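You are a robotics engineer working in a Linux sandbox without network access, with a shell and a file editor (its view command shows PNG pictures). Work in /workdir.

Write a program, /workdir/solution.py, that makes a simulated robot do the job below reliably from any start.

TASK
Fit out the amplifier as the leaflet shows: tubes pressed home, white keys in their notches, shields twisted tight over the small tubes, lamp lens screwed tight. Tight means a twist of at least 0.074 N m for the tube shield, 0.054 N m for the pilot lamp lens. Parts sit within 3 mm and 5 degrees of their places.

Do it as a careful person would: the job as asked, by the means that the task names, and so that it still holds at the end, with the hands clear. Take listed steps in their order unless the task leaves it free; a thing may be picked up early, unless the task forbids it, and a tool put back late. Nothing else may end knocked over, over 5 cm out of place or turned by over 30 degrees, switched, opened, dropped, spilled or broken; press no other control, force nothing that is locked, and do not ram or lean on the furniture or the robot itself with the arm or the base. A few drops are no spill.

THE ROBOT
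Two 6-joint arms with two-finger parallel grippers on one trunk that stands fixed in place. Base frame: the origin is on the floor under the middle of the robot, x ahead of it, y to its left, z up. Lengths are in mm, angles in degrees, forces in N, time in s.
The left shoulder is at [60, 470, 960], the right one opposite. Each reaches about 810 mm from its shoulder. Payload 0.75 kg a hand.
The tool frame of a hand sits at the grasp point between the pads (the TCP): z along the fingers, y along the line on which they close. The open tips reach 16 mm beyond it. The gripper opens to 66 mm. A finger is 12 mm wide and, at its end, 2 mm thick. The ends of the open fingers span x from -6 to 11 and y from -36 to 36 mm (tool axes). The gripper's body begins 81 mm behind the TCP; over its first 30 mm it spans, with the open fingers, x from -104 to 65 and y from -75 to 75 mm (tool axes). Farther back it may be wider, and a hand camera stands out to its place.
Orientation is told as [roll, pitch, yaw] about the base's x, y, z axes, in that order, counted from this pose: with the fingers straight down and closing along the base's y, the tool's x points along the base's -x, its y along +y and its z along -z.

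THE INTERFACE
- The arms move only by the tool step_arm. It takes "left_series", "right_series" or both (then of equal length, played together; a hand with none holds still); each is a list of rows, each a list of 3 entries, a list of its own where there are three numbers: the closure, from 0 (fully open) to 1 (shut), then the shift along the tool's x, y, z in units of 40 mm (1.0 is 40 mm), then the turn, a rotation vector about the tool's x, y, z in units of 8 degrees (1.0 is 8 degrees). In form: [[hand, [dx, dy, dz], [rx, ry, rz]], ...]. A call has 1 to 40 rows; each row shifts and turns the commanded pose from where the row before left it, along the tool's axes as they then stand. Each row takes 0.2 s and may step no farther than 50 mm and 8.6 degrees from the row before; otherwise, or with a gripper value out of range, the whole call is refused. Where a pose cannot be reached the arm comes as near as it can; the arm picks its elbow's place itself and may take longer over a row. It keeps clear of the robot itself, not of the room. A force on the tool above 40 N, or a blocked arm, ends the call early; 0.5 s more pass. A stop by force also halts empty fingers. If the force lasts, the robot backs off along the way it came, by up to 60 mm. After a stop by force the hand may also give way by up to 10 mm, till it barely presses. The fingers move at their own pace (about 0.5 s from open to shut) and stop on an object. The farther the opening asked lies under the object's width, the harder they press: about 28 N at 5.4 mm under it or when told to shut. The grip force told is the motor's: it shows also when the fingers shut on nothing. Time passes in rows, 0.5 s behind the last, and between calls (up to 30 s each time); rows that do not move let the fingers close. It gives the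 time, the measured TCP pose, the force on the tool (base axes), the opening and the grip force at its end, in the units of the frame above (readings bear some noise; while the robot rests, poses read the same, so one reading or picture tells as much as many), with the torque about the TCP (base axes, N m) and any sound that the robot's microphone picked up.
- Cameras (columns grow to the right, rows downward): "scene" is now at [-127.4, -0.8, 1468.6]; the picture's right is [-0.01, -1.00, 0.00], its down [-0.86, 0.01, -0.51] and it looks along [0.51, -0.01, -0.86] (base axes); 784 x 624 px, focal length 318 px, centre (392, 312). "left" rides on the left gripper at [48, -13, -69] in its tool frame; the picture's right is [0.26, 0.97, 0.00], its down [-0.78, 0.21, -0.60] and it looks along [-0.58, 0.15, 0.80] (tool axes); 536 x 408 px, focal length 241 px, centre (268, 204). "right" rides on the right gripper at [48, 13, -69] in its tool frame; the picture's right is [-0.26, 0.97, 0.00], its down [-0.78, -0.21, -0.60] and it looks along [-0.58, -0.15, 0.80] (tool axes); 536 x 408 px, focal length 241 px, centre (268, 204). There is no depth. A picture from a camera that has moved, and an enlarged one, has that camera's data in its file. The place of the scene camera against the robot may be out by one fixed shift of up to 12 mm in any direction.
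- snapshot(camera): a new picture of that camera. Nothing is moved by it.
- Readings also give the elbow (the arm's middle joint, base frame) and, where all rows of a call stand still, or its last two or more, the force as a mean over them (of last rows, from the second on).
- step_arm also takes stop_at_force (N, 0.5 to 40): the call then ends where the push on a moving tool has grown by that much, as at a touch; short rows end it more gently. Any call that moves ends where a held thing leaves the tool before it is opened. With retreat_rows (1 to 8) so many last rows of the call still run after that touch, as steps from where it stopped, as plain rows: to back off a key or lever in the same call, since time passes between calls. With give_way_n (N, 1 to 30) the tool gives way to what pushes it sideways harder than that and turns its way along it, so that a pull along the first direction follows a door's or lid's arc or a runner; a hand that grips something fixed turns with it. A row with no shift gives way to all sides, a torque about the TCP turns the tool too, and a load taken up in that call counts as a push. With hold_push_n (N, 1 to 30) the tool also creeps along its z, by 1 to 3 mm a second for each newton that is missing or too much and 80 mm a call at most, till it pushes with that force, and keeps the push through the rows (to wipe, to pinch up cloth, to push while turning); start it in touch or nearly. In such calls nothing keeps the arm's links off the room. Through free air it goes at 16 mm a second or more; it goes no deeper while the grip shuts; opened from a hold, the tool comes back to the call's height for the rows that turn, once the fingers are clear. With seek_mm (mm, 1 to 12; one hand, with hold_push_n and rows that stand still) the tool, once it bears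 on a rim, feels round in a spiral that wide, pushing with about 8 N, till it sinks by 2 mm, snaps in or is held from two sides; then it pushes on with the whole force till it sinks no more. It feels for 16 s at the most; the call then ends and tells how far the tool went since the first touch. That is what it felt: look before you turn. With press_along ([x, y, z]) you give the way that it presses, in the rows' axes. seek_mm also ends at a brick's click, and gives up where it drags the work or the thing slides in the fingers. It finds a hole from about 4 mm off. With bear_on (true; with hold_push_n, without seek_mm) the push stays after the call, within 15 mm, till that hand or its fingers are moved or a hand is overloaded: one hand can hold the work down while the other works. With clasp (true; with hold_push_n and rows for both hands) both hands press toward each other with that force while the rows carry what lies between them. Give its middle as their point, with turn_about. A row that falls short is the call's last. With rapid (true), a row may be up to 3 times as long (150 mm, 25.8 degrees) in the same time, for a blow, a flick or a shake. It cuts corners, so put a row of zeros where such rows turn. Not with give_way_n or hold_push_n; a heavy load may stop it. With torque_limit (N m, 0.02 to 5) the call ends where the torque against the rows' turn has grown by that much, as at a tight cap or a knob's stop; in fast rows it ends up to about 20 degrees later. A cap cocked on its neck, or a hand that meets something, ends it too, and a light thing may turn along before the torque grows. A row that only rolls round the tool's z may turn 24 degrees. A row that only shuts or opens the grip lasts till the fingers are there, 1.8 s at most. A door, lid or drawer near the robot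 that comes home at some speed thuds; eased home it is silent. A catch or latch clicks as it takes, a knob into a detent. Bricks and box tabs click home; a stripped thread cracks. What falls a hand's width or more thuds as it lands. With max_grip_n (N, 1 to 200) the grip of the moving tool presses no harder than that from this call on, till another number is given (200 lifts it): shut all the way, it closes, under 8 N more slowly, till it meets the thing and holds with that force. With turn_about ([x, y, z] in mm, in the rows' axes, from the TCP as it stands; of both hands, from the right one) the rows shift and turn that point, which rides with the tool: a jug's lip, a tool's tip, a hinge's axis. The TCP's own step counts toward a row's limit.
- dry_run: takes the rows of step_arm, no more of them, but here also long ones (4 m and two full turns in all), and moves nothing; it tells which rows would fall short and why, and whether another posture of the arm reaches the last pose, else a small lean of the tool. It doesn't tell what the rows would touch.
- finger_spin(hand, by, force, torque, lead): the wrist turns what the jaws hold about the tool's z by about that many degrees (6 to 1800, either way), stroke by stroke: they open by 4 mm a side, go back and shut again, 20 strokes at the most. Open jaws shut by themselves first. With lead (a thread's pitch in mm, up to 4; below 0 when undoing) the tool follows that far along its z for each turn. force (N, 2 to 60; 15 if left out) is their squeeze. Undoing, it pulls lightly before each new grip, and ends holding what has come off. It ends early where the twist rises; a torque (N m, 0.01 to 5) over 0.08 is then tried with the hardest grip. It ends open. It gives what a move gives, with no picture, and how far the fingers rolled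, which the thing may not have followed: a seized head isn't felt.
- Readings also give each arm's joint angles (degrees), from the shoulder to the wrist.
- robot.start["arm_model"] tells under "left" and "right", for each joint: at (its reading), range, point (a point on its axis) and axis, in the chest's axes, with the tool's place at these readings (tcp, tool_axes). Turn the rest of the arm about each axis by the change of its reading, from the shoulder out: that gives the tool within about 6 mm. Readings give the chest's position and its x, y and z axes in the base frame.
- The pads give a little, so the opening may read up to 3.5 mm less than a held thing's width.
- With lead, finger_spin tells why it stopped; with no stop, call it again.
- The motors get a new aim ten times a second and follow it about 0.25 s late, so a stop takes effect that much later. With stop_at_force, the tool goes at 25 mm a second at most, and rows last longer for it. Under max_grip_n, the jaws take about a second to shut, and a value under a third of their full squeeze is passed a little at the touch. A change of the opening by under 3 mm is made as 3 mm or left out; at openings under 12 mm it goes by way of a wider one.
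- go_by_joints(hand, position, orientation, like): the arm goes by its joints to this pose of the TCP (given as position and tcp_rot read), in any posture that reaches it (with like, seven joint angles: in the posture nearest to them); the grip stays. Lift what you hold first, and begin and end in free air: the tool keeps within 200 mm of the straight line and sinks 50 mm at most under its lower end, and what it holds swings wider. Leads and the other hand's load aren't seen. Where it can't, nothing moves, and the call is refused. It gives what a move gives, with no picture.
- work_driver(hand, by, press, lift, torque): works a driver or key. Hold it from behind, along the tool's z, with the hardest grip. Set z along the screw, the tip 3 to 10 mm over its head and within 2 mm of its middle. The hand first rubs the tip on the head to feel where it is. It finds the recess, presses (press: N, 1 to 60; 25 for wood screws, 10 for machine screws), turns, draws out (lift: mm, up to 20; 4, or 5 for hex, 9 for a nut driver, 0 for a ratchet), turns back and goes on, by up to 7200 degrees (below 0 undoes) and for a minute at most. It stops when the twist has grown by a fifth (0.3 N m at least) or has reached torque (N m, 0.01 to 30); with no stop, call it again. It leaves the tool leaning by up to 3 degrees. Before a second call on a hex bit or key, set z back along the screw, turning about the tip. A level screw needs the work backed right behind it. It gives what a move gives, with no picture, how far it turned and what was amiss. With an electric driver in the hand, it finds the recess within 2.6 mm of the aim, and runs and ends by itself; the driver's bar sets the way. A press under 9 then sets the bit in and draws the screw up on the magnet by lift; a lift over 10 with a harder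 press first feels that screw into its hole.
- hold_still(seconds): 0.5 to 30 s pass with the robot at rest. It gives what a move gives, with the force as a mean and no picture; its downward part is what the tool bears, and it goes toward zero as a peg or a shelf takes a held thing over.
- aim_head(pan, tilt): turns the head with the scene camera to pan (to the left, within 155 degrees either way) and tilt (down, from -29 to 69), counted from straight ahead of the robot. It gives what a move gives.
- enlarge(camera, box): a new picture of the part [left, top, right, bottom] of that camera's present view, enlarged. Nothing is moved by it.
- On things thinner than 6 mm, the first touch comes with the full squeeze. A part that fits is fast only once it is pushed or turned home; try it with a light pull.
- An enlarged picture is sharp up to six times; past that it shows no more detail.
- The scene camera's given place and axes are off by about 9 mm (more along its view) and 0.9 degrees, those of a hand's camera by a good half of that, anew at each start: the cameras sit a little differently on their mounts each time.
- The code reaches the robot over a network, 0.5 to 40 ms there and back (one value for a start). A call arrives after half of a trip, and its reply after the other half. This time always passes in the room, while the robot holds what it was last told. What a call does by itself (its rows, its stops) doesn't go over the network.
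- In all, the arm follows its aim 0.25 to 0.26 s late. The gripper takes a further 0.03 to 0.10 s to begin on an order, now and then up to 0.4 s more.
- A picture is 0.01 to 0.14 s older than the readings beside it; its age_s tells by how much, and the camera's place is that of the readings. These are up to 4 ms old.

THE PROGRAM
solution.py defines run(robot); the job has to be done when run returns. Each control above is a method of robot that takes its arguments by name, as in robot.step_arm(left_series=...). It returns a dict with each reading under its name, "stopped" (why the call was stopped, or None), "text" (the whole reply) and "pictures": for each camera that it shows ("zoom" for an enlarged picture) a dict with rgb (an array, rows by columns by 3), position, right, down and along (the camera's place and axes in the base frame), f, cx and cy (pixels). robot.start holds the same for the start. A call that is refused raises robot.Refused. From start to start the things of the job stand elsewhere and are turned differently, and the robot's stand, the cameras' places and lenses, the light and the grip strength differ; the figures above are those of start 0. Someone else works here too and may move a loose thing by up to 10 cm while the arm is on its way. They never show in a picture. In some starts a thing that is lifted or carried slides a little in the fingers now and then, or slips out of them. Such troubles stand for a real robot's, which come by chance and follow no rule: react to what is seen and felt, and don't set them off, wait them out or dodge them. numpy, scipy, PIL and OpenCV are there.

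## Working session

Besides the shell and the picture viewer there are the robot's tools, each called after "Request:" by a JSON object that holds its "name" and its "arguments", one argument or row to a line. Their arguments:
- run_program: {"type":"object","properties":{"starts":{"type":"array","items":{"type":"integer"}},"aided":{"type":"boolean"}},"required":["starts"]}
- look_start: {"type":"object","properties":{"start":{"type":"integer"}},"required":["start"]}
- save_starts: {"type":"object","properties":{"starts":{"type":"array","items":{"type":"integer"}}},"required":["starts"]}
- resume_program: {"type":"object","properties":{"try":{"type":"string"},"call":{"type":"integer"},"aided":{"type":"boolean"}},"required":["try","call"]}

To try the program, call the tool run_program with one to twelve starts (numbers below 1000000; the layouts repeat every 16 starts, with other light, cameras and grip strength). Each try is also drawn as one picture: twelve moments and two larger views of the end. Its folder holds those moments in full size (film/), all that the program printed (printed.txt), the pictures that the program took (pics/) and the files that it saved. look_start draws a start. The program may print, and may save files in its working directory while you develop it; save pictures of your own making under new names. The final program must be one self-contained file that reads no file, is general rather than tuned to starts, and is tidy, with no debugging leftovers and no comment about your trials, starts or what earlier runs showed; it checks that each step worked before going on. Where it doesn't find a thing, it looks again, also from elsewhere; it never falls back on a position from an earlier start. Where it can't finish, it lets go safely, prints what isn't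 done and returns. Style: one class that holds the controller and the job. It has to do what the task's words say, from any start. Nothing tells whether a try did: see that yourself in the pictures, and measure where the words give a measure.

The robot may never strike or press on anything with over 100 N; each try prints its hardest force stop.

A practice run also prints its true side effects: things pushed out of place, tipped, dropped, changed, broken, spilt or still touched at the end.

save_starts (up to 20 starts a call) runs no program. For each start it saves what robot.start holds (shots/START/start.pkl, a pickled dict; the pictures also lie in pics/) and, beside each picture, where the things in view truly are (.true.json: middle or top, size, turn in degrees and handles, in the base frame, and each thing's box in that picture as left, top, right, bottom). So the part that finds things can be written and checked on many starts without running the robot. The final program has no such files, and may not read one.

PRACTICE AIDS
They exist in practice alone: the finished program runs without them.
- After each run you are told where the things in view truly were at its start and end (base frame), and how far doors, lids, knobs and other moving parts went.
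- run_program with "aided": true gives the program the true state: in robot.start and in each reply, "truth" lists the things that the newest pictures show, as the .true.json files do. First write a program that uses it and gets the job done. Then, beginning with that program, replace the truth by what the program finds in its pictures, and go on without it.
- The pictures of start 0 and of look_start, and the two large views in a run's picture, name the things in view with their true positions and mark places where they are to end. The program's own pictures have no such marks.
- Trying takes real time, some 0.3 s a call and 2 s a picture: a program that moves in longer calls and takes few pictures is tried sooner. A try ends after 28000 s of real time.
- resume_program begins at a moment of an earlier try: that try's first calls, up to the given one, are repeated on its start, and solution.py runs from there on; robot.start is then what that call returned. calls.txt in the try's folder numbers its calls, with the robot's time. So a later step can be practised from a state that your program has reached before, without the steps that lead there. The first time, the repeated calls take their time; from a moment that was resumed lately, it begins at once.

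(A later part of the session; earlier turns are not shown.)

```bash
cd /workdir && cat parts.py
```

```text
from geo import *

# ---------------------------------------------------------------- the loose things
# A part's frame: z up along its axis from the face on which it is seated, the white key toward -x.
# thread: degrees from its first catch to tight; entry: how far above its seat it can first touch.


def lathe_edges(eye, profile, sharp=()):
    """Outline and sharp rims of a turned body whose profile lists (radius, z) from the bottom up."""
    r, z = np.array(profile, float).T
    out_r, out_z = np.diff(z), -np.diff(r)
    away, toward = np.hypot(*eye[:2]), np.arctan2(eye[1], eye[0])
    lead = out_r * r[:-1] - out_z * (eye[2] - z[:-1])
    marks = [np.zeros((0, 6))]
    for k in range(len(r) - 1):
        if k:
            rim = circle(r[k], z[k], n=32)
            below, above = (out_r[j] * (rim[:, :2] @ eye[:2]) / r[k] > lead[j] for j in (k - 1, k))
            marks.append(rim[below | above if k in sharp else below != above])
        if abs(lead[k]) < abs(out_r[k]) * away:
            for a in toward + np.array([1, -1]) * np.arccos(lead[k] / (out_r[k] * away)):
                ends = [(r[j] * np.cos(a), r[j] * np.sin(a), z[j]) for j in (k, k + 1)]
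                marks.append(segment(*ends, int(np.hypot(out_r[k], out_z[k]) / 2.5) + 1))
    return np.vstack(marks)


def lathe_points(profile):
    return np.vstack([ring(r * 1.02, z) for r, z in profile])


def disc(radius, z0, z1):
    return [(0, z0), (radius, z0), (radius, z1), (0, z1)]


def facing(eye, radius, heights, angles=(-40, 0, 40)):
    """Points on the side of an upright cylinder that faces the eye."""
    a = np.radians(heading(eye) + np.array(angles))
    return np.vstack([np.c_[radius * np.cos(a), radius * np.sin(a), np.full(len(a), z)] for z in heights])


def surround(eye, radius, z0, z1):
    """Points that appear just outside an upright cylinder."""
    centre = UP * (z0 + z1) / 2
    sight = unit(eye - centre)
    across = unit(np.cross(UP, sight))
    half = (z1 - z0) / 2 * np.hypot(*sight[:2]) + radius * abs(sight[2])
    offsets = np.r_[grid((-radius - 4, radius + 4), np.linspace(-0.7, 0.7, 5) * half, [0]),
                    grid(np.array([-0.5, 0, 0.5]) * radius, (-half - 4, half + 4), [0])]
    return centre + offsets @ np.array([across, np.cross(sight, across), sight])


def dome(radius, z0, top):
    return [(0, z0)] + [(radius * np.cos(a), z0 + (top - z0) * np.sin(a)) for a in (0, 0.5, 1.0)] + [(0, top)]


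def part_kind(marks, opaque, **facts):
    """A kind of part. Its rough model has more marks, which help to recognise it but would bias a fine fit."""
    def model(rough):
        return Bag(marks=lambda eye: [np.vstack(rows) for rows in marks(eye, rough)], opaque=opaque)

    return Bag(**vars(model(False)), rough=model(True), **facts)


def tube_kind(name, glass, mica, micas, top, pins, base_tones=None):
    foot, girth = (25.4, 15.9) if base_tones else (0, glass)
    cap = dome(glass, top - 0.72 * glass - 1, top)
    bodies = [disc(mica, z - 0.3, z + 0.3) for z in micas] + [cap]
    base = [(0, 0), (girth, 0), (girth, 24), (14.6, foot), (0, foot)]

    def marks(eye, rough):
        edges = [lathe_edges(eye, body) for body in bodies] + [lathe_edges(eye, [(glass, foot), (glass, cap[0][1])])]
        edges += [segment(p + UP * (pins[1] + 1), p + UP * (0 if foot else 5), 5) for p in facing(eye, pins[0] - 1, [0], (-60, -25, 0, 25, 60))]
        plate = facing(eye, mica / 2, np.linspace(micas[0] + 3, micas[1] - 2, 6), (-60, 0, 60))
        getter, outside = facing(eye, glass * 1.03, cap[0][1] + np.array([0.5, 2.5])), surround(eye, girth, 0, top)
        tones = [spots(plate, {SOOT: 0.3, DARK: 0.4}), spots(getter, {WOOD: -0.6}), spots(outside, {SOOT: -0.6, DARK: -0.4})]
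        if foot:
            edges.append(lathe_edges(eye, base, (1,)))
            tones.append(spots(facing(eye, girth + 0.4, (4, 9, 15, 21), (-50, -17, 17, 50)), base_tones))
        if rough:
            legs = facing(eye, pins[0] - 1, np.array([0.2, 0.5, 0.8]) * pins[1], (-60, 0, 60))
            edges.append(lathe_edges(eye, [(0.65 * mica, z) for z in micas]))
            tones += [spots(np.r_[plate, getter, ring(0.6 * glass, top - 0.7, n=6), legs], {GLOSS: 1, GAUDY: -1.5}),
                      spots(legs, {PALE: 0.5}), spots(outside, {WOOD: 0.6, GLOSS: -1, GAUDY: -1.5})]
        return edges, tones

    opaque = [hull(lathe_points(body)) for body in bodies + [base] * (foot > 0)]
    pieces = [lathe_points([(glass, foot)] + cap[1:]), lathe_points(disc(pins[0], pins[1], 0))] + [lathe_points(base)] * (foot > 0)
    return part_kind(marks, opaque, name=name, pieces=pieces, radius=glass, girth=girth, low=pins[1], top=top,
                     keyed=foot > 0, thread=0, entry=-pins[1])


def shield_kind():
    can = [(0, 0), (13.6, 0), (13.2, 3.4), (13.2, 58), (11.5, 60), (0, 60)]

    def marks(eye, rough):
        skin, outside = facing(eye, 13.7, np.linspace(5, 55, 7)), surround(eye, 13.4, 0, 60)
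        edges, tones = [lathe_edges(eye, can, (1, 4))], [spots(skin, {PALE: 0.4}), spots(outside, {PALE: -0.7})]
        for radius, z, count in [(11.85, -0.1, 28)] * int(eye[2] < 0) + [(4.9, 60.1, 16)] * int(eye[2] > 60):
            edges.append(circle(radius, z, n=count))
            tones.append(spots(ring(radius / 2, z, n=count // 4), {DARK: 1.2}))
        if rough:
            edges += [segment(p + 6 * UP, p + 54 * UP, 8) for p in facing(eye, 13.5, [0], (-50, -25, 0, 25, 50))]
            tones += [spots(skin, {LIGHT: 0.5, GLOSS: 0.4, GAUDY: -1.5}), spots(outside, {LIGHT: -0.9, GAUDY: -2})]
        return edges, tones

    return part_kind(marks, [hull(lathe_points(can)) + [0, 0, 0, 0.3]], name="shield", pieces=[lathe_points(can)],
                     radius=13.2, girth=13.4, low=0, top=60, keyed=False, thread=90, entry=57)


def lens_kind():
    collar, jewel = disc(9.3, 0, 11.9), [(0, 11.9), (7.85, 11.9), (7.25, 14.6), (4.6, 17.2), (0, 18)]

    def marks(eye, rough):
        edges = [lathe_edges(eye, collar, (2,)), lathe_edges(eye, jewel, (1,))] + [circle(4.5, 0, n=16)] * int(eye[2] < 0)
        amber = spots(np.r_[ring(7.6, 14.4), ring(4.7, 17.6, n=6)], {AMBER: 2 + rough})
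        return edges * (1 + rough), [amber, spots(facing(eye, 9.6, (3, 8)), {AMBER: -1})]

    return part_kind(marks, [hull(lathe_points(p)) for p in (collar, jewel)], name="lens", pieces=[lathe_points(collar[1:3] + jewel[2:])],
                     radius=9.3, girth=9.3, low=0, top=18, keyed=False, thread=1080, entry=10)


def box_edges(x, y, z, counts):
    corner = grid(x, y, z)
    return np.vstack([segment(corner[i], corner[i | k], counts[k // 2]) for i in range(8) for k in (1, 2, 4) if not i & k])


def key_model():
    """The white key of a big tube: a bar that is lighter than the base beside it."""
    box = (-19.75, -15.9), (-2.7, 2.7), (0.7, 22)
    edges, heights = box_edges(*box, (8, 3, 2)), np.linspace(4, 18, 8)
    covered, beside = (facing(np.array([-1, 0, 0]), 16.3, heights, angles) for angles in ((-3, 3), (-30, 30)))
    white = np.r_[grid([-20], (-1.2, 1.2), heights), grid([-18], (-3, 3), heights)]

    def marks(eye, rough):
        if not rough:
            return [edges], [spots(white, {DARK: -0.6, RED: -0.2})]
        in_front = float(abs(heading(-eye)) < 60)
        return [edges], [spots(covered + 20 * unit(eye - covered), {DARK: -in_front}), spots(beside, {DARK: in_front})]

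    return part_kind(marks, [block(*box), hull(drum(16.2, 0, 25)), hull(drum(14.5, 25, 60))])


def slab_kind(name, half_x, half_y, height, holes=(), wooden=1):
    box = (-half_x, half_x), (-half_y, half_y), (0, height)
    face = grid(np.linspace(-0.9, 0.9, 6) * half_x, np.linspace(-0.95, 0.95, 10) * half_y, [height + 0.5])
    edges = np.vstack([box_edges(*box, (3, half_y // 3, half_x // 3))] + [circle(r, height, at) for r, at in holes])
    around = box_edges((-half_x - 9, half_x + 9), (-half_y - 9, half_y + 9), (height, height + 1), (0, 5, 4))[:, :3]
    tones = np.vstack([spots(face, {WOOD: 0.5 * wooden}), spots(around, {WOOD: 0.5})])
    return Bag(name=name, marks=lambda eye: (edges, tones), opaque=[block(*box)], pieces=[grid(*box)], top=height, low=0)


POWER = tube_kind("power tube", 14.45, 12.5, (31.4, 61.9), 78, (9.8, -11), {DARK: 0.7, RED: -2, GAUDY: -1.5})
RECTIFIER = tube_kind("rectifier", 14.45, 12.5, (31.4, 49.9), 66, (9.8, -11), {RED: 2.5})
SMALL = tube_kind("small tube", 10.5, 9.0, (7.3, 34.7), 47, (5.6, -7))
SHIELD, LENS, KEY = shield_kind(), lens_kind(), key_model()
HOLES = [(10.3, (27.5, y)) for y in (70, 0, -70)] + [(6.6, (-32, y)) for y in (70, 0, -70)]
HOLDER, BOARD = slab_kind("holder", 60, 105, 19, HOLES), slab_kind("board", 60, 85, 9, wooden=-1)
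PARTS = [POWER, RECTIFIER, SMALL, SHIELD, LENS]
for _kind in (*PARTS, HOLDER, BOARD):
    _kind.solids = [hull(points) for points in _kind.pieces]


def middle(kind, T):
    return apply(T, [[0, 0, (kind.low + kind.top) / 2]])[..., 0, :]


def lying(kind, direction, lean=90):
    """Pose of a part about its middle, with its top leaning toward the direction."""
    return turn(2, direction) @ turn(1, lean) @ shift(0, 0, -(kind.low + kind.top) / 2)


def steps(T, place, lean, spin=0):
    """Likely steps of a thing from T: shifts (three sizes), leans of its axis and a turn about it."""
    spread = np.zeros((6, 6))
    spread[:3, :3], spread[3:, 3:] = np.diag(np.broadcast_to(place, 3)), T[:3, :3] * [lean, lean, spin]
    return spread[:, np.abs(spread).sum(0) > 0]


def merit(view, model, T, level=-1, slack=0):
    """Evidence for the model at T, less what marks gather by chance; the view may be out by the slack (mm)."""
    marks, offsets = visible_marks(view, model, T), np.linspace(-slack, slack, 5 if slack else 1)
    poses = shift(*view.eye[:3, :3] @ grid(offsets, offsets, [0]).T) @ T
    return evidence(view, marks, poses, level).max() - 0.15 * full_score(marks)


def scan(view, model, attitudes, places, level, keep, apart=12):
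    """The best few poses of the model among all attitudes at all places."""
    found = []
    cells = np.floor(places[:, :2] / 160).astype(int)
    for cell in np.unique(cells, axis=0):
        near = places[(cells == cell).all(1)]
        for attitude in attitudes:
            T = shift(*near.mean(0)) @ attitude
            marks = [m[::2] for m in model.marks(apply(inv(T), view.eye[:3, 3]))]
            marks = [m[~hidden(m[:, :3], apply(inv(T), view.eye[:3, 3]), model.opaque)] for m in marks]
            poses = shift(*near.T) @ attitude
            score = evidence(view, marks, poses, level)
            for _ in range(3):
                i = np.argmax(score)
                found.append((score[i], poses[i], near[i]))
                score[np.linalg.norm(near - near[i], axis=1) < apart] = -np.inf
    best = []
    for _, T, place in sorted(found, key=lambda f: -f[0]):
        if all(np.linalg.norm(place - p) > apart or angle_between(T[:3, 2], B[:3, 2]) > 50 for B, p in best):
            best.append((T, place))
            if len(best) == keep:
                break
    return [T for T, _ in best]


def mosaic(tiles):
    """Enlarged pictures of one camera view as one picture."""
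    cx, cy = (max(t[key] for t in tiles) for key in ("cx", "cy"))
    size = [int(max(c - t[key] + t["rgb"].shape[axis] for t in tiles)) for c, key, axis in ((cx, "cx", 1), (cy, "cy", 0))]
    rgb = np.zeros((size[1], size[0], 3), np.uint8)
    for t in tiles:
        offset = np.array([[1, 0, cx - t["cx"]], [0, 1, cy - t["cy"]]])
        cv2.warpAffine(np.asarray(t["rgb"], np.uint8), offset, size, rgb, cv2.INTER_NEAREST, cv2.BORDER_TRANSPARENT)
    return dict(tiles[0], rgb=rgb, cx=cx, cy=cy)


def find_amplifier(view, level_camera):
    """The amplifier's pose. As it stands level on the table, it can serve to correct the camera's height and lean."""
    places = grid(np.arange(380, 780, 8), np.arange(-300, 300, 8), [TABLE + DECK])
    places = where_shown(view, places - [12, 0, 0], view.tones[GREEN] > 0) + [12, 0, 0]
    if not len(places):
        return None
    T = scan(view, AMPLIFIER, turn(2, np.arange(-30, 31, 3)), places, 0, 1)[0]
    found = fit([view], AMPLIFIER, T, steps(T, (8, 8, 12 * level_camera), 1.2 * level_camera, 2))
    level = shift(*found.T[:2, 3], TABLE + DECK) @ turn(2, heading(found.T[:3, 0]))
    eye = level @ inv(found.T) @ view.eye
    back = shift(*(view.eye - eye)[:2, 3], 0)
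    view.eye = back @ eye
    return back @ level if found.match > 0.3 else None


def find_slab(view, kind):
    places = grid(np.arange(300, 740, 6), np.arange(-600, 600, 6), [TABLE])
    places = places[in_view(view, places + UP * kind.top)]
    found = [fit([view], kind, T, steps(T, (4, 4, 0), 0, 3), rounds=2)
             for T in scan(view, kind, turn(2, np.arange(-36, 37, 4)), places, 0, 6, 25)]
    return max(found, key=lambda f: f.score)


def upright(T):
    return T[2, 2] > 0.8


def lowest(kind, T):
    return apply(T, np.vstack(kind.pieces))[:, 2].min()


def footing(slabs, kind, T, eye, floor):
    """Slides a part along the line of sight until it rests on the floor, on the board or in one of the holder's holes."""
    centre = middle(kind, T)

    def resting(height):
        return shift(*((centre - eye) * (height - lowest(kind, T)) / (centre - eye)[2])) @ T

    for slab in slabs:
        sunk = slab.kind is HOLDER and upright(T)
        P = resting(TABLE + slab.kind.top + kind.low * sunk)
        at = apply(inv(slab.T), middle(kind, P))
        if floor == TABLE and (np.abs(at[:2]) < slab.kind.pieces[0][-1, :2]).all() and (sunk or slab.kind is BOARD):
            return P
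    return resting(floor)


def guess_parts(view, kind, area, slabs, floor, keep, leaning=False):
    """Likely poses of a kind in one view; the area lists places (x, y) over a floor of that height."""
    near, slack = ((2 * int(mm * view.scale) + 1,) * 2 for mm in (1.5, 6))
    cue = cv2.dilate(cv2.blur(view.tones[AMBER] if kind is LENS else -view.tones[WOOD], near), np.ones(slack, np.uint8)) > 0.3
    around, found = np.arange(0, 360, 30 if kind is LENS else 10), []
    standing = np.r_[[lying(kind, 0, 0)], lying(kind, around[::6], 25)[:6 * leaning]]
    for height, attitudes in ((kind.girth + 3, lying(kind, around)), ((kind.top - kind.low) / 2 + 6, standing)):
        places = where_shown(view, np.c_[area, np.full(len(area), floor + height)], cue)
        found += scan(view, kind.rough, attitudes, places, int(view.scale < 2), keep)
    found = [fit([view], kind.rough, T, steps(T, (2.5, 2.5, 0), 5), middle(kind, T), (1, 2, 2), 60, 3).T for T in found]
    return [Bag(kind=kind, T=footing(slabs, kind, T, view.eye[:3, 3], floor)) for T in found]


def outline(thing):
    return apply(thing.T, np.vstack(thing.kind.pieces))


def shadow(view, part):
    """The solid that covers all that a part, with some room round it, takes up in the view."""
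    return hull(np.r_[outline(part), 0.75 * outline(part) + 0.25 * view.eye[:3, 3]]) - [0, 0, 0, np.interp(view.eye[2, 3], (1000, 1400), (1.5, 4))]


def end_for_end(kind, T):
    return T @ shift(0, 0, kind.low + kind.top) @ turn(0, 180)


def squared(kind, T):
    """The nearest pose in which the part stands exactly upright or lies exactly level."""
    axis = UP if upright(T) else unit(T[:3, 2] * [1, 1, 0])
    return moved(T, np.r_[0, 0, 0, unit(np.cross(T[:3, 2], axis)) * angle_between(T[:3, 2], axis)], middle(kind, T))


def identify(views, place, slabs, floor, expected):
    """The part that close views show near the place, with its merit per view and its lead over the pose turned end for end."""
    area = place[:2] + grid(*[np.arange(-45, 46, 3)] * 2)

    def refined(kind, T, samples=120, lean=4):
        T = fit(views, kind, T, steps(T, (2, 2, 3), lean), middle(kind, T), (0, 1, 2, 3), samples, 3).T
        fine, rough = (np.mean(np.sort([merit(view, model, T, slack=1.2) for view in views])[len(views) > 2:]) for model in (kind, kind.rough))
        doubt = 4 * max(TABLE - 4 - lowest(kind, T), 0) + 10 * (kind not in expected)
        return Bag(kind=kind, T=T, fine=fine - doubt, merit=rough)

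    def best_of(fits):
        return max(fits, key=lambda f: f.fine + f.merit / 2)

    guesses = [g for kind in PARTS for view in views[-2:] for g in guess_parts(view, kind, area, slabs, floor, 2, True)]
    guesses.sort(key=lambda g: -sum(merit(view, g.kind.rough, g.T, 1) for view in views))
    if not guesses:
        return None
    best = best_of(refined(g.kind, g.T, 60) for g in guesses[:10] + [g for g in guesses[10:] if g.kind is LENS][:3])
    best, lead = best_of([best, refined(best.kind, best.T)]), np.inf
    if not upright(best.T):
        other = best_of(refined(best.kind, end_for_end(best.kind, best.T) @ shift(0, 0, z)) for z in (-4, 0, 4))
        best, lead = best_of([best, other]), abs(best.fine - other.fine) * len(views)
    if upright(best.T) or best.kind is LENS:
        square = refined(best.kind, squared(best.kind, best.T), lean=0)
        best = square if square.fine > 0.75 * best.fine else best
    best.lead = lead
    return best


def find_key(views, T):
    """The tube's pose turned to where its key is seen best, and whether that is beyond doubt."""
    angles = np.arange(0, 360, 4)
    merits = np.array([sum(merit(view, KEY.rough, P, 1) for view in views) for P in T @ turn(2, angles)])
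    rival = merits[np.abs(wrapped(angles - angles[np.argmax(merits)])) > 30].max()
    T = T @ turn(2, angles[np.argmax(merits)])
    return fit(views, KEY, T, steps(T, 0.3, 0, 4), levels=(1, 2, 3, 3), samples=48).T, merits.max() > max(rival, 0) + 14
```

```bash
cd /workdir && cat plan.py
```

```text
from parts import *

# ---------------------------------------------------------------- room for the hand

MARGINS = (0, 1, 2, 3, 5, 8, 12)
CROWDING = np.array([np.inf, 40, 16, 8, 4, 1.5, 0.5, 0])  # cost by the number of margins that are kept
MAP_CORNER, MAP_SIZE = np.array([100, -800]), np.array([800, 1600])
HOVER = 70.0
OVER_PARTS = TABLE + 98  # no loose part reaches higher


def terrain(things, floor=TABLE):
    """For each margin, the height that a point must keep over every square millimetre of the table."""
    heights = np.full(MAP_SIZE, floor, np.float32)
    heights[:175 - MAP_CORNER[0]] = 840  # the robot's trunk and shoulders
    for side in SIDES:
        cv2.circle(heights, (shoulder(side)[:2] - MAP_CORNER)[::-1].astype(int).tolist(), 140, 1200, -1)
    for points in (apply(thing.T, piece) for thing in things for piece in thing.kind.pieces):
        solid = hull(points)
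        low, high = (np.clip(v[:2] - MAP_CORNER, 0, MAP_SIZE - 1).astype(int) for v in (points.min(0), points.max(0) + 1))
        cells = grid(*map(np.arange, low, high + 1)).astype(int)
        up = np.where(np.abs(solid[:, 2]) < 1e-4, 1e-4, solid[:, 2])
        z = -((cells + MAP_CORNER + 0.5) @ solid[:, :2].T + solid[:, 3]) / up
        top, bottom = z[:, up > 0].min(1), z[:, up < 0].max(1)
        np.maximum.at(heights, tuple(cells[top >= bottom].T), top[top >= bottom])
    maps = []
    for margin, more in zip(MARGINS, np.diff(MARGINS, prepend=0)):
        heights = cv2.dilate(heights, cv2.getStructuringElement(cv2.MORPH_ELLIPSE, (2 * int(more) + 1,) * 2))
        maps.append(heights + 0.5 + margin / 4)
    return maps


def room(maps, poses, points):
    """How many of the margins the points keep at each pose; they keep them all the way up from there, too."""
    kept = np.zeros(len(poses), int)
    for first in range(0, len(poses), 500):
        at = apply(poses[first:first + 500], points)
        cells = np.clip(at[..., :2] - MAP_CORNER, 0, MAP_SIZE - 1).astype(int) @ [MAP_SIZE[1], 1]
        free = np.arange(len(at))
        for heights in maps:
            free = free[(at[free, :, 2] > heights.ravel()[cells[free]]).all(1)]
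            kept[first + free] += 1
    return kept


def crust(*spans):
    """Points on the faces of a box, with an allowance."""
    axes = [np.linspace(a - 5, b + 5, int((b - a + 10) / 19) + 2) for a, b in spans]
    points = grid(*axes)
    return points[((points == points.min(0)) | (points == points.max(0))).any(1)]


BODY = np.vstack([crust((-25, 25), (-75, 75), (-108, -81)), crust((-45, 12), (-30, 30), (-150, -100)),
                  crust((38, 60), (-23, 23), (-98, -76)), crust((-104, -70), (-30, 30), (-140, -102)),
                  crust((-122, -115), (-30, 30), (-130, -120))] + [ring(45, z) for z in np.arange(-245, -150, 18)])


def hand_points(width):
    z = np.array([16, 13, 9, 4, -2, -9, -16, -24, -33, -42, -51, -61, -71, -81])
    back, front, inner, outer = (np.interp(-z, (-16, 24, 50, 81), v) for v in
                                 ((-5.5, -18, -28, -38), (5.5, 13, 19, 25), (0, 3.5, 5, 5), (2.2, 19, 29, 29)))
    finger = np.vstack([np.c_[x, y + width / 2, z] for x in (back, (back + front) / 2, front) for y in (inner, outer)])
    return np.vstack([finger, finger * [1, -1, 1], BODY])


def strain(q):
    """Cost of a posture: it grows toward the joints' limits and toward a straight wrist."""
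    spare, bend = np.minimum(q - JOINT_LOW, JOINT_HIGH - q).min(-1), q[..., 4]
    return np.where((spare > 2) & (bend > 10), np.interp(spare, (2, 6, 14), (8, 2, 0)) + np.interp(bend, (10, 20, 35), (8, 2, 0)), np.inf)


def reach_costs(arm, poses, rise=HOVER):
    """Cost of coming straight down to each pose."""
    low, high = (true_joints(arm.side, T, arm.error) for T in (poses, raised(poses, rise)))
    return np.where(np.abs(high - low).max(-1) < 50, np.maximum(strain(low), strain(high) / 2), np.inf)


def pose_costs(arm, maps, poses, width, usable=True):
    costs = np.where(usable, reach_costs(arm, poses), np.inf)
    usable = np.isfinite(costs)
    costs[usable] += CROWDING[room(maps, poses[usable], hand_points(width))]
    return costs


# ---------------------------------------------------------------- grasps

AZIMUTHS = np.arange(0, 360, 10)
REGRASP, SLIDE, DRAG = 12.0, 5.0, 18.0  # costs of an extra move
CRADLE = 1.3  # opening of fingertips that rest on top of a lying part, in radii
SLACKS = ((14, 0), (9, 2), (5, 6))  # how much wider than the part the fingers open, and the cost of that


def grasp_table(heights, depths, tilts=range(0, 101, 10), rolls=(0, 180)):
    """Hand poses in a part's frame, by shape of grasp and azimuth, and the cost of each shape; the best values come first."""
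    index = grid(range(len(heights)), range(len(depths)), tilts, rolls)
    height, depth = np.take(heights, index[:, 0].astype(int)), np.take(depths, index[:, 1].astype(int))
    tilt, roll = index[:, 2:].T
    poses = pointing(np.outer(height, UP)[:, None], AZIMUTHS, tilt[:, None], roll[:, None]) @ shift(0, 0, -depth[:, None])
    eyes = apply(poses[:, 0], [(48, 0, -69)])[:, 0]
    endwise = np.interp(angle_between(unit(eyes - np.outer(height, UP)), UP), (10, 35), (7, 0)) + (roll == 180)
    foot = inv(poses[:, 0])[:, :3, 3] - (48, 0, -69)
    cut_off = np.interp(np.degrees(np.arctan2(foot[:, 0], foot[:, 2])), (-4, 10), (0, 4))
    return poses, (index[:, 0] + index[:, 1] * (index[:, 1] + 1) + np.interp(tilt, (50, 70, 100), (0, 1, 5)) + endwise + cut_off)[:, None]


for _kind, _heights, _depths in ((POWER, (45, 53, 37, 61), (6, 12, 15)), (RECTIFIER, (42, 35, 50), (6, 12, 15)),
                                 (SMALL, (29, 20, 35, 9), (9, 12.5, 15)), (SHIELD, (42, 51, 30, 18, 8), (7, 12, 15)),
                                 (LENS, (7, 9), (11.5, 13))):
    _kind.grasps, _kind.grasp_costs = grasp_table(_heights, _depths)
    _kind.end_grasps = grasp_table([(_kind.low + _kind.top) / 2], [9.5], [90], (90, 270))[0]
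    _kind.cradle = 35 if _kind.keyed else 0.45 * _kind.top


def opening(kind, slack, grasp=None):
    """The fingers' opening for a grasp across the part, or from end to end."""
    endwise = grasp is not None and abs(grasp[2, 1]) > 0.7
    return min((kind.top - kind.low if endwise else 2 * kind.radius) + slack, 66)


def varied(costs, variety):
    """Costs with a random share, so that a move that has failed is not simply made again."""
    return costs + variety * rng.random(np.shape(costs)[0]).reshape(-1, *[1] * (np.ndim(costs) - 1))


def plan_transfer(arms, maps, part, seat, spot, variety):
    """The best next move of a part: onto its seat, or else to the spot, where it is set down for a better grasp."""
    kind, count = part.kind, len(AZIMUTHS)
    under = 0 if upright(part.T) else heading(-part.T[2, :3])
    G = turn(2, under) @ kind.grasps
    above = np.abs(wrapped(AZIMUTHS)) <= (180 if upright(part.T) else 40)
    skew = 0 if upright(part.T) else np.abs(wrapped(AZIMUTHS)) / 10
    standing = shift(*spot, TABLE - kind.low)
    beds = shift(*spot, TABLE + kind.girth) @ lying(kind, np.arange(0, 360, 30))
    level = kind.grasps[:, 0]
    tables = []
    for arm in arms:
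        takes = np.array([pose_costs(arm, maps, part.T @ G, opening(kind, slack), above) + extra for slack, extra in SLACKS])
        tables.append(Bag(arm=arm, grasps=G, take=takes.min(0) + varied(kind.grasp_costs, variety) + skew, slack=takes.argmin(0),
                          put=pose_costs(arm, maps, seat @ G, opening(kind, 8)),
                          stand=pose_costs(arm, maps, standing @ G, opening(kind, 14)),
                          lay=pose_costs(arm, maps, beds[:, None] @ level, opening(kind, 14))))
    turned = (np.arange(count) + np.arange(count)[:, None]) % count  # [spin, azimuth]
    if kind.keyed:
        from_standing = np.min([(t.stand[:, turned] + (t.put + kind.grasp_costs)[:, None]).min((0, 2)) for t in tables], 0)
        from_standing = np.minimum(from_standing, from_standing.min() + REGRASP)
    else:
        from_standing = np.full(count, min((t.stand.min(1) + (t.put + kind.grasp_costs).min(1)).min() for t in tables))
    from_lying = np.min([(t.lay + np.minimum((t.stand + kind.grasp_costs).min(1) + REGRASP + from_standing.min(),
                                             np.inf if kind.keyed else (t.put + kind.grasp_costs).min(1))).min(1) for t in tables], 0)
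    moves = []

    def offer(table, costs, goals, final):
        shape, goal, azimuth = np.unravel_index(np.argmin(costs), costs.shape)
        moves.append(Bag(cost=costs.min(), arm=table.arm, grasp=table.grasps[shape, azimuth], goal=goals[goal], final=final,
                         slack=SLACKS[table.slack[shape, azimuth]][0], first=table.take[shape, azimuth]))

    spins = turn(2, AZIMUTHS)
    for t in tables:
        take = t.take[:, None]
        if not kind.keyed:
            offer(t, take + t.put[:, turned], seat @ spins, True)
        elif part.key_seen:
            offer(t, take + t.put[:, None], [seat], True)
        offer(t, take + t.stand[:, turned] + REGRASP + from_standing[:, None], standing @ spins, False)
        if not upright(part.T):
            offer(t, take + (t.lay.T + REGRASP + from_lying)[..., None] + 4 * skew, beds @ turn(2, -under), False)
        if not upright(part.T) and kind in (SMALL, SHIELD):
            ends = Bag(arm=t.arm, grasps=turn(2, under) @ kind.end_grasps, slack=np.zeros((2, count), int))
            ends.take = pose_costs(t.arm, maps, part.T @ ends.grasps, 66, above) + skew + (10 if kind is SMALL else 25)
            lay = pose_costs(t.arm, maps, beds[:, None] @ kind.end_grasps[:, 0], 66)
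            offer(ends, varied(ends.take, variety)[:, None] + (lay.T + REGRASP + from_lying)[..., None] + 4 * skew, beds @ turn(2, -under), False)
    return min(moves, key=lambda move: move.cost)


def plan_rest(arm, maps, spot):
    """The best pose at the spot, standing or lying, for the part that the arm holds."""
    kind = arm.part.kind
    standing = shift(*spot, TABLE - kind.low) @ turn(2, AZIMUTHS)
    beds = shift(*spot, TABLE + kind.girth) @ lying(kind, AZIMUTHS) @ turn(2, -heading(arm.grasp[:3, 2]))
    goals = np.r_[standing, beds]
    costs = pose_costs(arm, maps, goals @ arm.grasp, opening(kind, 14, arm.grasp)) + np.repeat([0, 5], len(AZIMUTHS))
    return goals[np.argmin(costs)]


def grasping_cost(arms, maps, kind, poses, skews=(-30, -20, -10, 0, 10, 20, 30)):
    """For each pose of a lying part, turned about its axis so that its x points down: the mean cost of its best few grasps."""
    grasps, extra = kind.grasps[:, np.array(skews) // 10], kind.grasp_costs + np.abs(skews) / 10
    costs = [pose_costs(arm, maps, poses[:, None, None] @ grasps, opening(kind, 12)) + extra for arm in arms]
    return np.sort(np.hstack(costs).reshape(len(poses), -1), 1)[:, :3].mean(1)


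def plan_drag(arms, maps, part, variety):
    """The best way to drag a lying part, cradled between the fingertips, to where the fingers have room beside it."""
    kind = part.kind
    frame = part.T @ turn(2, heading(-part.T[2, :3]))
    ways = np.array([length * ring(1, 0, n=24) for length in (12, 20, 30, 45, 60, 80, 105, 130)]).reshape(-1, 3)
    along = np.linspace(0, 1, 9)[1:]
    core = np.vstack([ring(kind.radius - 3, z) for z in np.linspace(2, kind.top - 4, 9)] + [ring(3, kind.low + 3)])
    core = apply(raised(part.T, 2), core)
    ways = ways[[room(maps[:1], shift(*np.outer(along, way).T), core).all() for way in ways]]
    if not len(ways):
        return Bag(cost=np.inf)
    after = grasping_cost(arms, maps, kind, shift(*ways.T) @ frame, [0]) + np.linalg.norm(ways, axis=1) / 25
    lean, tilt = grid((0, -15, 15, -30, 30), (90, 70, 110, 50, 130)).T
    cradles = frame @ pointing(UP * kind.cradle, lean, tilt, 180) @ shift(0, 0, -16 - 0.7 * kind.radius / np.sin(np.radians(tilt)))
    ease = varied((lean / 12) ** 2 + ((tilt - 90) / 20) ** 2, variety)
    moves = []
    for arm in arms:
        for i in np.argsort(pose_costs(arm, maps, cradles, CRADLE * kind.radius) + ease)[:8]:
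            for j in np.argsort(after)[:8]:
                swept = pose_costs(arm, maps, shift(*np.outer(np.r_[0, along], ways[j]).T) @ cradles[i], CRADLE * kind.radius)
                moves.append(Bag(cost=DRAG + swept.max() + ease[i] + after[j], arm=arm, start=cradles[i], way=ways[j]))
    return min(moves, key=lambda move: move.cost)


def distance(thing, points):
    """How near the points come to the box that is a large thing's body, seen from above."""
    outside = np.abs(apply(inv(thing.T), points)[:, :2]) - thing.kind.pieces[0][-1, :2]
    return np.hypot(*outside.clip(0).T).min()


def plan_slide(arms, things, part, slid_so_far, variety):
    """The best way to slide the holder a little away from a lying part, with the fingertips in one of its holes."""
    holder, amplifier = (next(thing for thing in things if thing.kind is kind) for kind in (HOLDER, AMPLIFIER))
    moves, maps = [Bag(cost=np.inf)], terrain([thing for thing in things if thing is not holder])
    cornered = [thing for thing in things if not upright(thing.T) and distance(amplifier, outline(thing)) < 30]
    after = grasping_cost(arms, maps, part.kind, part.T @ turn(2, [heading(-part.T[2, :3])]))[0]
    azimuth, tilt, roll = grid(range(0, 360, 30), (0, 12, 24), (0, 90, 180, 270)).T
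    for _, at in HOLES[:3] if distance(holder, outline(part)) < 15 else ():
        pin = apply(holder.T, [*at, HOLDER.top - 7])
        lever = np.cross(UP, pin - holder.T[:3, 3]) / 65
        starts = pointing(pin, azimuth, tilt, roll) @ shift(0, 0, -16)
        for way in ring(22, 0, n=12):
            step = way - lever * (lever @ way) / (1 + lever @ lever)
            step = np.r_[step, UP * np.degrees(lever @ step / 65)]
            slid, off = Bag(kind=HOLDER, T=moved(holder.T, step)), np.linalg.norm((slid_so_far + step) * [1, 1, 1, 2, 2, 2])
            clear, squeezing = distance(slid, outline(part)), any(distance(slid, outline(other)) == 0 for other in cornered)
            if off < 36 and distance(amplifier, outline(slid)) > 12 and not squeezing and clear > distance(holder, outline(part)) + 8:
                for arm in arms:
                    costs = np.maximum(*(pose_costs(arm, maps, shift(*k * way) @ starts, 0) for k in (0, 1))) + tilt / 12
                    cost = SLIDE + after + costs.min() + max(25 - clear, 0) / 3 + off / 20 + variety * rng.random()
                    moves.append(Bag(cost=cost, arm=arm, start=starts[np.argmin(costs)], way=way))
    return min(moves, key=lambda move: move.cost)


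def plan_twist(arms, maps, part, variety):
    """The hand poses of the best clockwise stroke round a part on its seat."""
    kind, best = part.kind, Bag(cost=np.inf)
    poses = part.T @ kind.grasps
    for arm in arms:
        costs = varied(pose_costs(arm, maps, poses, opening(kind, 10)), variety)
        q = true_joints(arm.side, poses, arm.error)
        costs[np.abs(q - np.roll(q, 1, 1)).max(-1) > 30] = np.inf
        worst = costs
        for length in range(1, 13):
            worst = np.maximum(worst, np.roll(costs, length, 1))
            total = worst + kind.grasp_costs + (20 + kind.thread / 6) / length
            shape, first = np.unravel_index(np.argmin(total), total.shape)
            if total.min() < best.cost:
                best = Bag(cost=total.min(), arm=arm, stroke=part.T @ turn(2, -np.arange(0, 10 * length + 1, 5)) @ kind.grasps[shape, first])
    return best


def plan_view(arm, maps, target, solids, q, earlier=(), nearest=110):
    """The arm's best clear, steep view of the target that differs from the earlier ones (camera places)."""
    azimuth, tilt, roll, farther = grid(range(0, 360, 15), range(0, 50, 15), (0, 180), (0, 20, 40, 65)).T
    poses = pointing(target, azimuth, tilt, roll) @ shift(0, 0, -nearest - farther)
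    eyes, joints = (poses @ arm.mount)[:, :3, 3], true_joints(arm.side, poses, arm.error)
    costs = strain(joints) / 2 + np.abs(joints - q).max(-1) / 60 + np.abs(angle_between(unit(eyes - target), UP) - 27) / 5
    costs += 3 * CROWDING[room(maps, raised(poses, -14), hand_points(66))] + farther / 15
    for eye in earlier:
        costs += np.interp(angle_between(unit(eyes - target), unit(eye - target)), (0, 45), (25, 0))
    usable = np.isfinite(costs)
    costs[usable] += [30 * hidden(target + ring(22, 0), eye, solids).mean() for eye in eyes[usable]]
    return Bag(cost=costs.min() + 8 * arm.parked, arm=arm, joints=joints[np.argmin(costs)])


def plan_way(arm, maps, points, start, goal):
    """Ways by the joints from start to goal, lifted at the shoulder by more or less; the best first."""
    ways = []
    for lift in (0, 5, 10, 16, 24, 34, 45):
        corners = np.array([start, start, goal, goal]) - np.outer([0, lift, lift, 0], np.eye(6)[1])
        if within_limits(corners[1:3]).all() or not lift:
            poses = true_pose(arm.side, np.vstack([np.linspace(a, b, n) for a, b, n in zip(corners, corners[1:], (15, 70, 15))]), arm.error)
            away = np.min([np.linalg.norm(gap(poses, end) * [1, 1, 1, 2, 2, 2], axis=1) for end in poses[[0, -1]]], 0)
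            kept = room(maps, raised(poses, -np.minimum(away / 3, 35)), points)
            if kept.min() >= min(kept[0], kept[-1], 4):
                ways.append((CROWDING[kept.clip(1)].max() + lift / 50, corners[1:] if lift else corners[3:]))
    return [way for _, way in sorted(ways, key=lambda w: w[0])]
```

```bash
cd /workdir && sed -n 1,380p job.py
```

```text
from plan import *

# ---------------------------------------------------------------- the job

TUBES = [POWER, RECTIFIER, SMALL]
STEPS = ([(POWER, "left power tube", (*OCTAL[0], 11.8)), (POWER, "right power tube", (*OCTAL[1], 11.8)),
          (RECTIFIER, "rectifier tube", (*OCTAL[2], 11.8))]
         + [(SMALL, f"small tube {i + 1}", (*at, 9.2)) for i, at in enumerate(PREAMP)]
         + [(SHIELD, f"tube shield {i + 1}", (*at, 2.1)) for i, at in enumerate(PREAMP)]
         + [(LENS, "pilot lamp lens", (*PILOT, 3.75))])
TWIST = 0.11  # N m: safely above what the shields and the lens need
STILL = [0, 0, 0]


class Trouble(Exception):
    """A move did not work as planned."""


class Job:
    """Fits the tubes, the shields and the lamp lens to the amplifier."""

    def __init__(self, robot):
        self.robot, self.now = robot, dict(robot.start)
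        self.arms = [self.new_arm(side) for side in SIDES]
        self.steps = [Bag(kind=kind, name=name, place=place, part=None, fast=False) for kind, name, place in STEPS]
        self.amplifier, self.scene_error, self.variety, self.holder_slid = None, None, 0, np.zeros(6)
        self.slabs, self.loose, self.hints, self.lost = [], [], [], []

    @staticmethod
    def new_arm(side):
        s = SIDES[side]
        camera = camera_pose([48, -13 * s, -69], [0.26 * s, 0.97, 0], [-0.78, 0.21 * s, -0.6], [-0.58, 0.15 * s, 0.8])
        return Bag(side=side, mount=inv(FINGERS_IN_TOOL) @ camera, optics=None, error=np.zeros(18), doubt=np.diag(ERROR_SIZES),
                   drift=np.eye(4), leads=np.zeros((2, 6)), sights=[], aim=None, closure=0.0, parked=False, part=None, grasp=None)

    # ------------------------------------------------------------ readings

    def call(self, name, **arguments):
        """Calls the robot; a snap or a pop tells that the tube nearest to a hand has gone home or come loose."""
        reply = getattr(self.robot, name)(**arguments)
        self.now.update(reply)
        for sound in re.findall("snap|pop", str(reply.get("heard"))) if self.amplifier else ():
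            hands = np.array([self.hand(arm)[:2, 3] for arm in self.arms])
            step = min((s for s in self.steps if s.kind in TUBES), key=lambda s: np.linalg.norm(hands - self.seat(s)[:2, 3], axis=1).min())
            step.fast = sound == "snap"
        return reply

    def tool(self, arm):
        read = Rotation.from_euler("xyz", self.now[arm.side + "_tcp_rot"], degrees=True).as_matrix()
        return pose(read @ TOOL_DOWN[:3, :3], self.now[arm.side + "_position"])

    def joints(self, arm):
        """The joint angles, made finer by the reading of the tool's pose."""
        q, weight = np.delete(self.now[arm.side + "_joint angles"], 2), np.repeat([1, 3], 3)
        J = jacobian(arm.side, q) * weight[:, None]
        return q + np.linalg.solve(J.T @ J + 9 * np.eye(6), J.T @ (gap(forward(arm.side, q), self.tool(arm)) * weight))

    def hand(self, arm):
        return arm.drift @ true_pose(arm.side, self.joints(arm), arm.error)

    def width(self, arm):
        return self.now[arm.side + "_width"]

    def held(self, arm):
        return self.hand(arm) @ inv(arm.grasp)

    def seat(self, step):
        return self.amplifier.T @ shift(*step.place)

    def fitted(self):
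        return [step.part for step in self.steps if step.part]

    def things(self, but=None):
        return [t for t in [self.amplifier, *self.slabs, *self.loose, *self.fitted()] if t is not None and t is not but]

    def bulk(self, arm):
        """Points on the hand and on what it holds."""
        load = [apply(inv(arm.grasp), piece) for piece in arm.part.kind.pieces] if arm.part else []
        return np.vstack([hand_points(self.width(arm)), *load])

    def solids(self, but=None):
        return [solid for t in self.things(but) for solid in placed(t.T, t.kind.solids)]

    # ------------------------------------------------------------ motion

    def swing(self, arm, goal):
        """Goes straight by the joints, in pieces that the robot accepts."""
        start = self.joints(arm)
        for q in np.linspace(start, goal, int(np.abs(goal - start).max() / 55) + 2)[1:]:
            q = q + play(arm.side, q)[0]
            T = forward(arm.side, q)
            angles = Rotation.from_matrix((T @ TOOL_DOWN)[:3, :3]).as_euler("xyz", degrees=True)
            reply = self.call("go_by_joints", hand=arm.side, position=T[:3, 3].tolist(), orientation=angles.tolist(),
                              like=np.insert(q, 2, 0).tolist())
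            arm.aim, arm.drift, arm.parked = T, np.eye(4), False
            if reply["stopped"]:
                arm.aim = self.tool(arm)
            self.check_hold(arm)
            if reply["stopped"]:
                raise Trouble("the arm was stopped on its way")

    def go(self, arm, goal):
        """Takes the arm to the joint angles, clear of all that is known or may be there."""
        maps = terrain(self.things(arm.part), OVER_PARTS if self.missing(TUBES) else TABLE)
        for attempt in range(3):
            ways = plan_way(arm, maps, self.bulk(arm), self.joints(arm), goal)
            try:
                for corner in ways[attempt]:
                    self.swing(arm, corner)
                self.call("hold_still", seconds=0.5)
                return
            except (IndexError, self.robot.Refused):
                continue
        raise Trouble("no free way for the arm")

    def park(self, arm):
        if not arm.parked:
            self.go(arm, inverse(arm.side, pointing([300, 720 * SIDES[arm.side], 1020], 0, 0)))
            arm.parked = True

    def travel(self, arm, goal):
        self.park(next(other for other in self.arms if other is not arm))
        self.go(arm, goal)

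    def send(self, arm, aims, **options):
        """Steps the commanded pose through the joint angles; tells whether the robot stopped the move."""
        rows, lead = [], gap(self.tool(arm), arm.aim)
        for T in forward(arm.side, np.array(aims)):
            step = gap(arm.aim, T)
            n = int(max(np.linalg.norm(step[:3]) / 48, np.linalg.norm(step[3:]) / 8.3)) + 1
            for i in range(n):
                R = moved(arm.aim, step * i / n)[:3, :3]
                rows.append([arm.closure, (step[:3] @ R / n / 40).tolist(), (step[3:] @ R / n / 8).tolist()])
            arm.aim = T
        for first in range(0, len(rows), 40):
            stopped = self.call("step_arm", **{arm.side + "_series": rows[first:first + 40]}, **options)["stopped"]
            if stopped:
                arm.aim = moved(self.tool(arm), lead)
                break
        self.check_hold(arm)
        return stopped

    def follow(self, arm, poses, push=0, free=True, **options):
        """Leads the hand through the poses, allowing for weight and friction; with push (N) it ends pressing down.

        What a joint falls short by in free air is added to its lead for the next move in that direction."""
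        q, aims = self.joints(arm), []
        for T in poses:
            target = true_joints(arm.side, inv(arm.drift) @ T, arm.error)
            sag, friction = play(arm.side, target)
            rest = target + sag - np.degrees(np.degrees(jacobian(arm.side, target)[2]) / 1000 * push / STIFFNESS)
            moving = np.clip(np.outer([1, -1], target - q) / 0.01, 0, 1)
            aims.append(rest + np.sum(moving * (np.outer([1, -1], friction) + arm.leads), 0))
            q = target
        stopped = self.send(arm, aims + [aims[-1]] + [rest] * (not push), **options)
        if free and not (push or stopped):
            arm.leads = np.clip(arm.leads + (moving > 0.99) * (q - self.joints(arm)) * [0.2, 0.25, 0.15, 0, 0, 0], -0.6, 0.6)
        return stopped

    def glide(self, arm, goal, pace=20, **options):
        start = self.hand(arm)
        step = gap(start, goal)
        n = int(max(np.linalg.norm(step[:3]), 4 * np.linalg.norm(step[3:])) / pace) + 1
        return self.follow(arm, moved(start, np.outer(np.arange(1, n + 1) / n, step)), **options)

    def settle(self, arm, goal, within=0.8, point=None):
        """Glides to the pose until the readings put the point (in the hand's frame) that near, seen from above."""
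        point = np.zeros(3) if point is None else point
        for _ in range(6):
            miss = apply(self.hand(arm), point) - apply(goal, point)
            if np.linalg.norm(miss * [1, 1, 0.5]) < within:
                break
            self.glide(arm, goal)

    def rise(self, arm, height=HOVER):
        self.glide(arm, raised(self.hand(arm), height), 15)

    def hover(self, arm, T):
        """Brings the hand to rest over the pose, high enough to be clear of the things around."""
        heights = [h for h in (HOVER, 100, 135, 170) if h == HOVER or np.isfinite(reach_costs(arm, T, h))]
        kept = room(terrain(self.things(arm.part)), raised(T, np.array(heights) - 5), self.bulk(arm))
        self.travel(arm, true_joints(arm.side, raised(T, heights[np.argmax(kept)]), arm.error))

    def lower(self, arm, T):
        """Lowers the hand the last bit to the pose, minding what it meets."""
        for _ in range(4):
            stopped = self.glide(arm, T, 5, free=False, stop_at_force=22)
            if stopped or gap(T, self.hand(arm))[2] < 1.7:
                break
        if gap(T, self.hand(arm))[2] > 4:
            raise Trouble("the hand met something on its way down")

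    def descend(self, arm, T):
        self.settle(arm, raised(T, 22), 1.0)
        self.lower(arm, T)

    def seek(self, arm):
        """Feels round with the held part, pressing straight down, until it sinks."""
        lead = gap(self.tool(arm), arm.aim)
        self.call("step_arm", **{arm.side + "_series": [[arm.closure, STILL, STILL]] * 2}, hold_push_n=6, seek_mm=4,
                  press_along=(-UP @ self.tool(arm)[:3, :3]).tolist())
        arm.aim = moved(self.tool(arm), lead)
        self.check_hold(arm)

    def set_fingers(self, arm, width, force=200):
        arm.closure = float(np.clip(1 - width / 66, 0, 1))
        self.call("step_arm", **{arm.side + "_series": [[arm.closure, STILL, STILL]] * 2}, max_grip_n=force)

    def release(self, arm, slack):
        """Opens the fingers and leaves the part where the hand has it."""
        part, arm.part = arm.part, None
        part.T = self.held(arm)
        self.set_fingers(arm, opening(part.kind, slack, arm.grasp))

    def check_hold(self, arm):
        if arm.part and (self.width(arm) < opening(arm.part.kind, -6, arm.grasp) or "left the tool" in str(self.now["stopped"])):
            part, arm.part = arm.part, None
            part.T = self.held(arm)
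            self.forget(part)
            raise Trouble(f"the {part.kind.name} slipped out of the fingers")

    # ------------------------------------------------------------ looking

    def picture(self, arm, at=None, zoom=1):
        """A picture from the hand's camera, enlarged round a point if one is given."""
        if at is None:
            picture = self.call("snapshot", camera=arm.side)["pictures"][arm.side]
            arm.optics = picture["f"], np.array([picture["cx"], picture["cy"]]), np.array(np.shape(picture["rgb"])[1::-1])
            return picture
        f, centre, size = arm.optics
        half = size / zoom / 2
        uv = np.clip(pixels(Bag(eye=self.hand(arm) @ arm.mount, f=f, centre=centre), at), half, size - half)
        box = np.r_[np.maximum(uv - half, 0), np.minimum(uv + half, size)]
        return self.call("enlarge", camera=arm.side, box=box.tolist())["pictures"]["zoom"]

    def look(self, arm, at=None, zoom=1, but=None):
        """A view in which the fingers and all known things but one are marked as hiding what is behind them."""
        T = self.hand(arm)
        view = make_view(self.picture(arm, at, zoom), T @ arm.mount, placed(T, finger_solids(self.width(arm))) + self.solids(but))
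        view.arm = arm
        return view

    def learn(self, arm, view, q):
        """Fits the amplifier in a view taken at the joint angles, and from that the arm's errors."""
        T = true_pose(arm.side, q, arm.error)
        J = np.array([gap(T, true_pose(arm.side, q, arm.error + 0.01 * e)) for e in arm.doubt.T]).T / 0.01
        spread = np.linalg.cholesky(J @ J.T + np.diag([1, 1, 1, 0.3, 0.3, 0.3]) ** 2)
        view.eye = T @ arm.mount
        found = fit([view], AMPLIFIER, self.amplifier.T, spread, T[:3, 3])
        if found.match < 0.4 or found.count < 120:
            return None
        seen = self.amplifier.T @ inv(found.T) @ T
        arm.sights.append((q, seen))
        Q, S = map(np.array, zip(*arm.sights))
        solved = least_squares(lambda e: np.r_[(gap(true_pose(arm.side, Q, e), S) / np.repeat([0.4, 0.15], 3)).ravel(),
                                               e / ERROR_SIZES], arm.error)
        arm.error, arm.doubt = solved.x, np.linalg.cholesky(np.linalg.inv(solved.jac.T @ solved.jac))
        return seen

    def calibrate(self, arm):
        """Learns where the camera sits on the hand, and how the arm departs from its readings, from views of the amplifier."""
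        target = apply(self.amplifier.T, [-20, 30 * SIDES[arm.side], 0])
        outward = unit((target - shoulder(arm.side)) * [1, 1, 0])
        shots = []
        self.set_fingers(arm, 66)
        for swivel, tilt, roll, height in ((0, 15, 0, 150), (-20, 30, 90, 150), (35, 45, 180, 140), (-35, 45, 180, 140), (-50, 55, 180, 170)):
            places = target + height * UP - np.outer(np.arange(0, 300, 20), outward)
            q = true_joints(arm.side, pointing(places, heading(outward) + swivel * SIDES[arm.side], tilt, roll), arm.error)
            self.travel(arm, q[np.isfinite(strain(q)) & (q[:, 2] > 35)][0])
            shots.append((make_view(self.picture(arm), arm.mount), self.joints(arm)))
        fingers = fit([view for view, _ in shots], finger_model(66), np.eye(4), np.diag([4, 4, 4, 0.4, 0.4, 0.4]), arm.mount[:3, 3])
        arm.mount = inv(fingers.T) @ arm.mount
        for view, q in shots + shots:
            if not any(q is known for known, _ in arm.sights):
                view.blocked = placed(true_pose(arm.side, q, arm.error), finger_solids(66))
                self.learn(arm, view, q)
        if len(arm.sights) < 4:
            raise Trouble(f"the {arm.side} hand's camera does not see the amplifier well")

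    def move_amplifier(self, T):
        for part in self.fitted():
            part.T = T @ inv(self.amplifier.T) @ part.T
        self.amplifier.T = T

    def take_bearings(self, arm, view):
        """Corrects the hand's pose and the view by the amplifier, where enough of it shows; follows it if it has slid."""
        q, T = self.joints(arm), self.amplifier.T
        view.eye = true_pose(arm.side, q, arm.error) @ arm.mount
        found = fit([view], AMPLIFIER, T, steps(T, (5, 5, 0), 0, 1.2), rounds=3)
        if found.count > 150 and found.match < 0.2:
            raise Trouble("the amplifier is no longer where it was")
        if found.count > 150 and found.match > 0.45 and np.linalg.norm(gap(T, found.T)[:2]) > 4:
            self.move_amplifier(found.T)
        seen = self.learn(arm, view, q)
        if seen is not None:
            arm.drift = seen @ inv(true_pose(arm.side, q, arm.error))
        view.eye = self.hand(arm) @ arm.mount

    def survey(self):
        """An enlarged view of the table from the head, with both arms out of the way; finds the large things in it."""
        for arm in self.arms:
            self.park(arm)
        first = self.amplifier is None
        if first:
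            self.call("aim_head", pan=0, tilt=49)
        whole = self.call("snapshot", camera="scene")["pictures"]["scene"]
        size, u, v = (whole["f"] * np.array([0.75, 0.6])).astype(int), int(whole["cx"]), int(whole["cy"])
        corners = [(u - i * size[0], v - size[1] // 2) for i in (1, 0)]
        picture = mosaic([self.call("enlarge", camera="scene", box=np.r_[c, c + size].tolist())["pictures"]["zoom"] for c in corners])
        view = make_view(picture, camera_pose(**picture) if first else self.scene_error @ camera_pose(**picture))
        T = find_amplifier(view, first)
        if T is None:
            raise Trouble("the amplifier is not in sight")
        if first:
            self.amplifier, self.scene_error = Bag(kind=AMPLIFIER, T=T), view.eye @ inv(camera_pose(**picture))
        elif np.linalg.norm(gap(self.amplifier.T, T) * [1, 1, 1, 2, 2, 2]) > 4:
            self.move_amplifier(T)
        view.blocked = placed(self.amplifier.T, AMPLIFIER.solids)
        self.slabs = [Bag(kind=kind, T=find_slab(view, kind).T) for kind in (HOLDER, BOARD)]
        view.blocked = self.solids()
        return view

    def close_view(self, target, earlier=(), but=None, zoom=2, distance=110):
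        """A view of the target from a new side, if either hand can get one."""
        maps, eyes = terrain(self.things(), OVER_PARTS), [view.eye[:3, 3] for view in earlier]
        best = min((plan_view(arm, maps, target, self.solids(but), self.joints(arm), eyes, distance) for arm in self.arms),
                   key=lambda plan: plan.cost)
        if not np.isfinite(best.cost):
            return None
        self.set_fingers(best.arm, 66)
        self.travel(best.arm, best.joints)
        return self.look(best.arm, target, zoom, but)

    def floor(self, place):
        on_deck = (np.abs(apply(inv(self.amplifier.T), place)[:2]) < (80, 160)).all()
        return TABLE + DECK * on_deck

    def inspect(self, place):
        """Looks closely at a place, from more sides while in doubt, and notes the part there; tells whether there is one."""
        views, part = [], None
        for _ in range(5):
            view = self.close_view(place, views)
            if view is None:
                break
            view.blocked += [shadow(view, known) for known in self.loose]
            views.append(view)
            if len(views) > 1:
                part = identify(views, place, self.slabs, self.floor(place), self.missing())
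                if part is None or part.merit < 25:
                    break
                centred = np.linalg.norm(middle(part.kind, part.T) - place) < 35
                place, keyless = middle(part.kind, part.T), not (part.kind.keyed and upright(part.T))
                part.T, part.key_seen = (part.T, False) if keyless else find_key(views, part.T)
                if centred and part.merit > 48 and part.lead > 20 and (keyless or part.key_seen):
                    break
        if part is None or part.merit < 32:
            return False
        part.turned = 0
        self.loose.append(part)
        return True

    def missing(self, kinds=PARTS):
        have = [part.kind for part in self.loose + self.fitted()] + self.lost
        wanted = [step.kind for step in self.steps]
        return [kind for kind in kinds for _ in range(wanted.count(kind) - have.count(kind))]

    def forget(self, part):
        """Gives up the part's known pose; the search for it begins there."""
        self.loose.remove(part)
        place = middle(part.kind, part.T)
        self.hints.append(np.r_[place[:2], min(place[2], self.floor(place) + 45)])

    def comb(self, view, area, floor, keep, blanks):
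        """Inspects what looks like missing parts in the view, the likeliest first; notes the places without any."""
        guesses = [g for kind in dict.fromkeys(self.missing()) for g in guess_parts(view, kind, area, self.slabs, floor, keep)]
        for _ in range(keep):
            view.blocked += [shadow(view, known) for known in self.loose]
            guesses = [g for g in guesses if g.kind in self.missing() and merit(view, g.kind.rough, g.T) > 30
                       and all(np.linalg.norm(middle(g.kind, g.T) - blank) > 30 for blank in blanks)]
            if not guesses:
```

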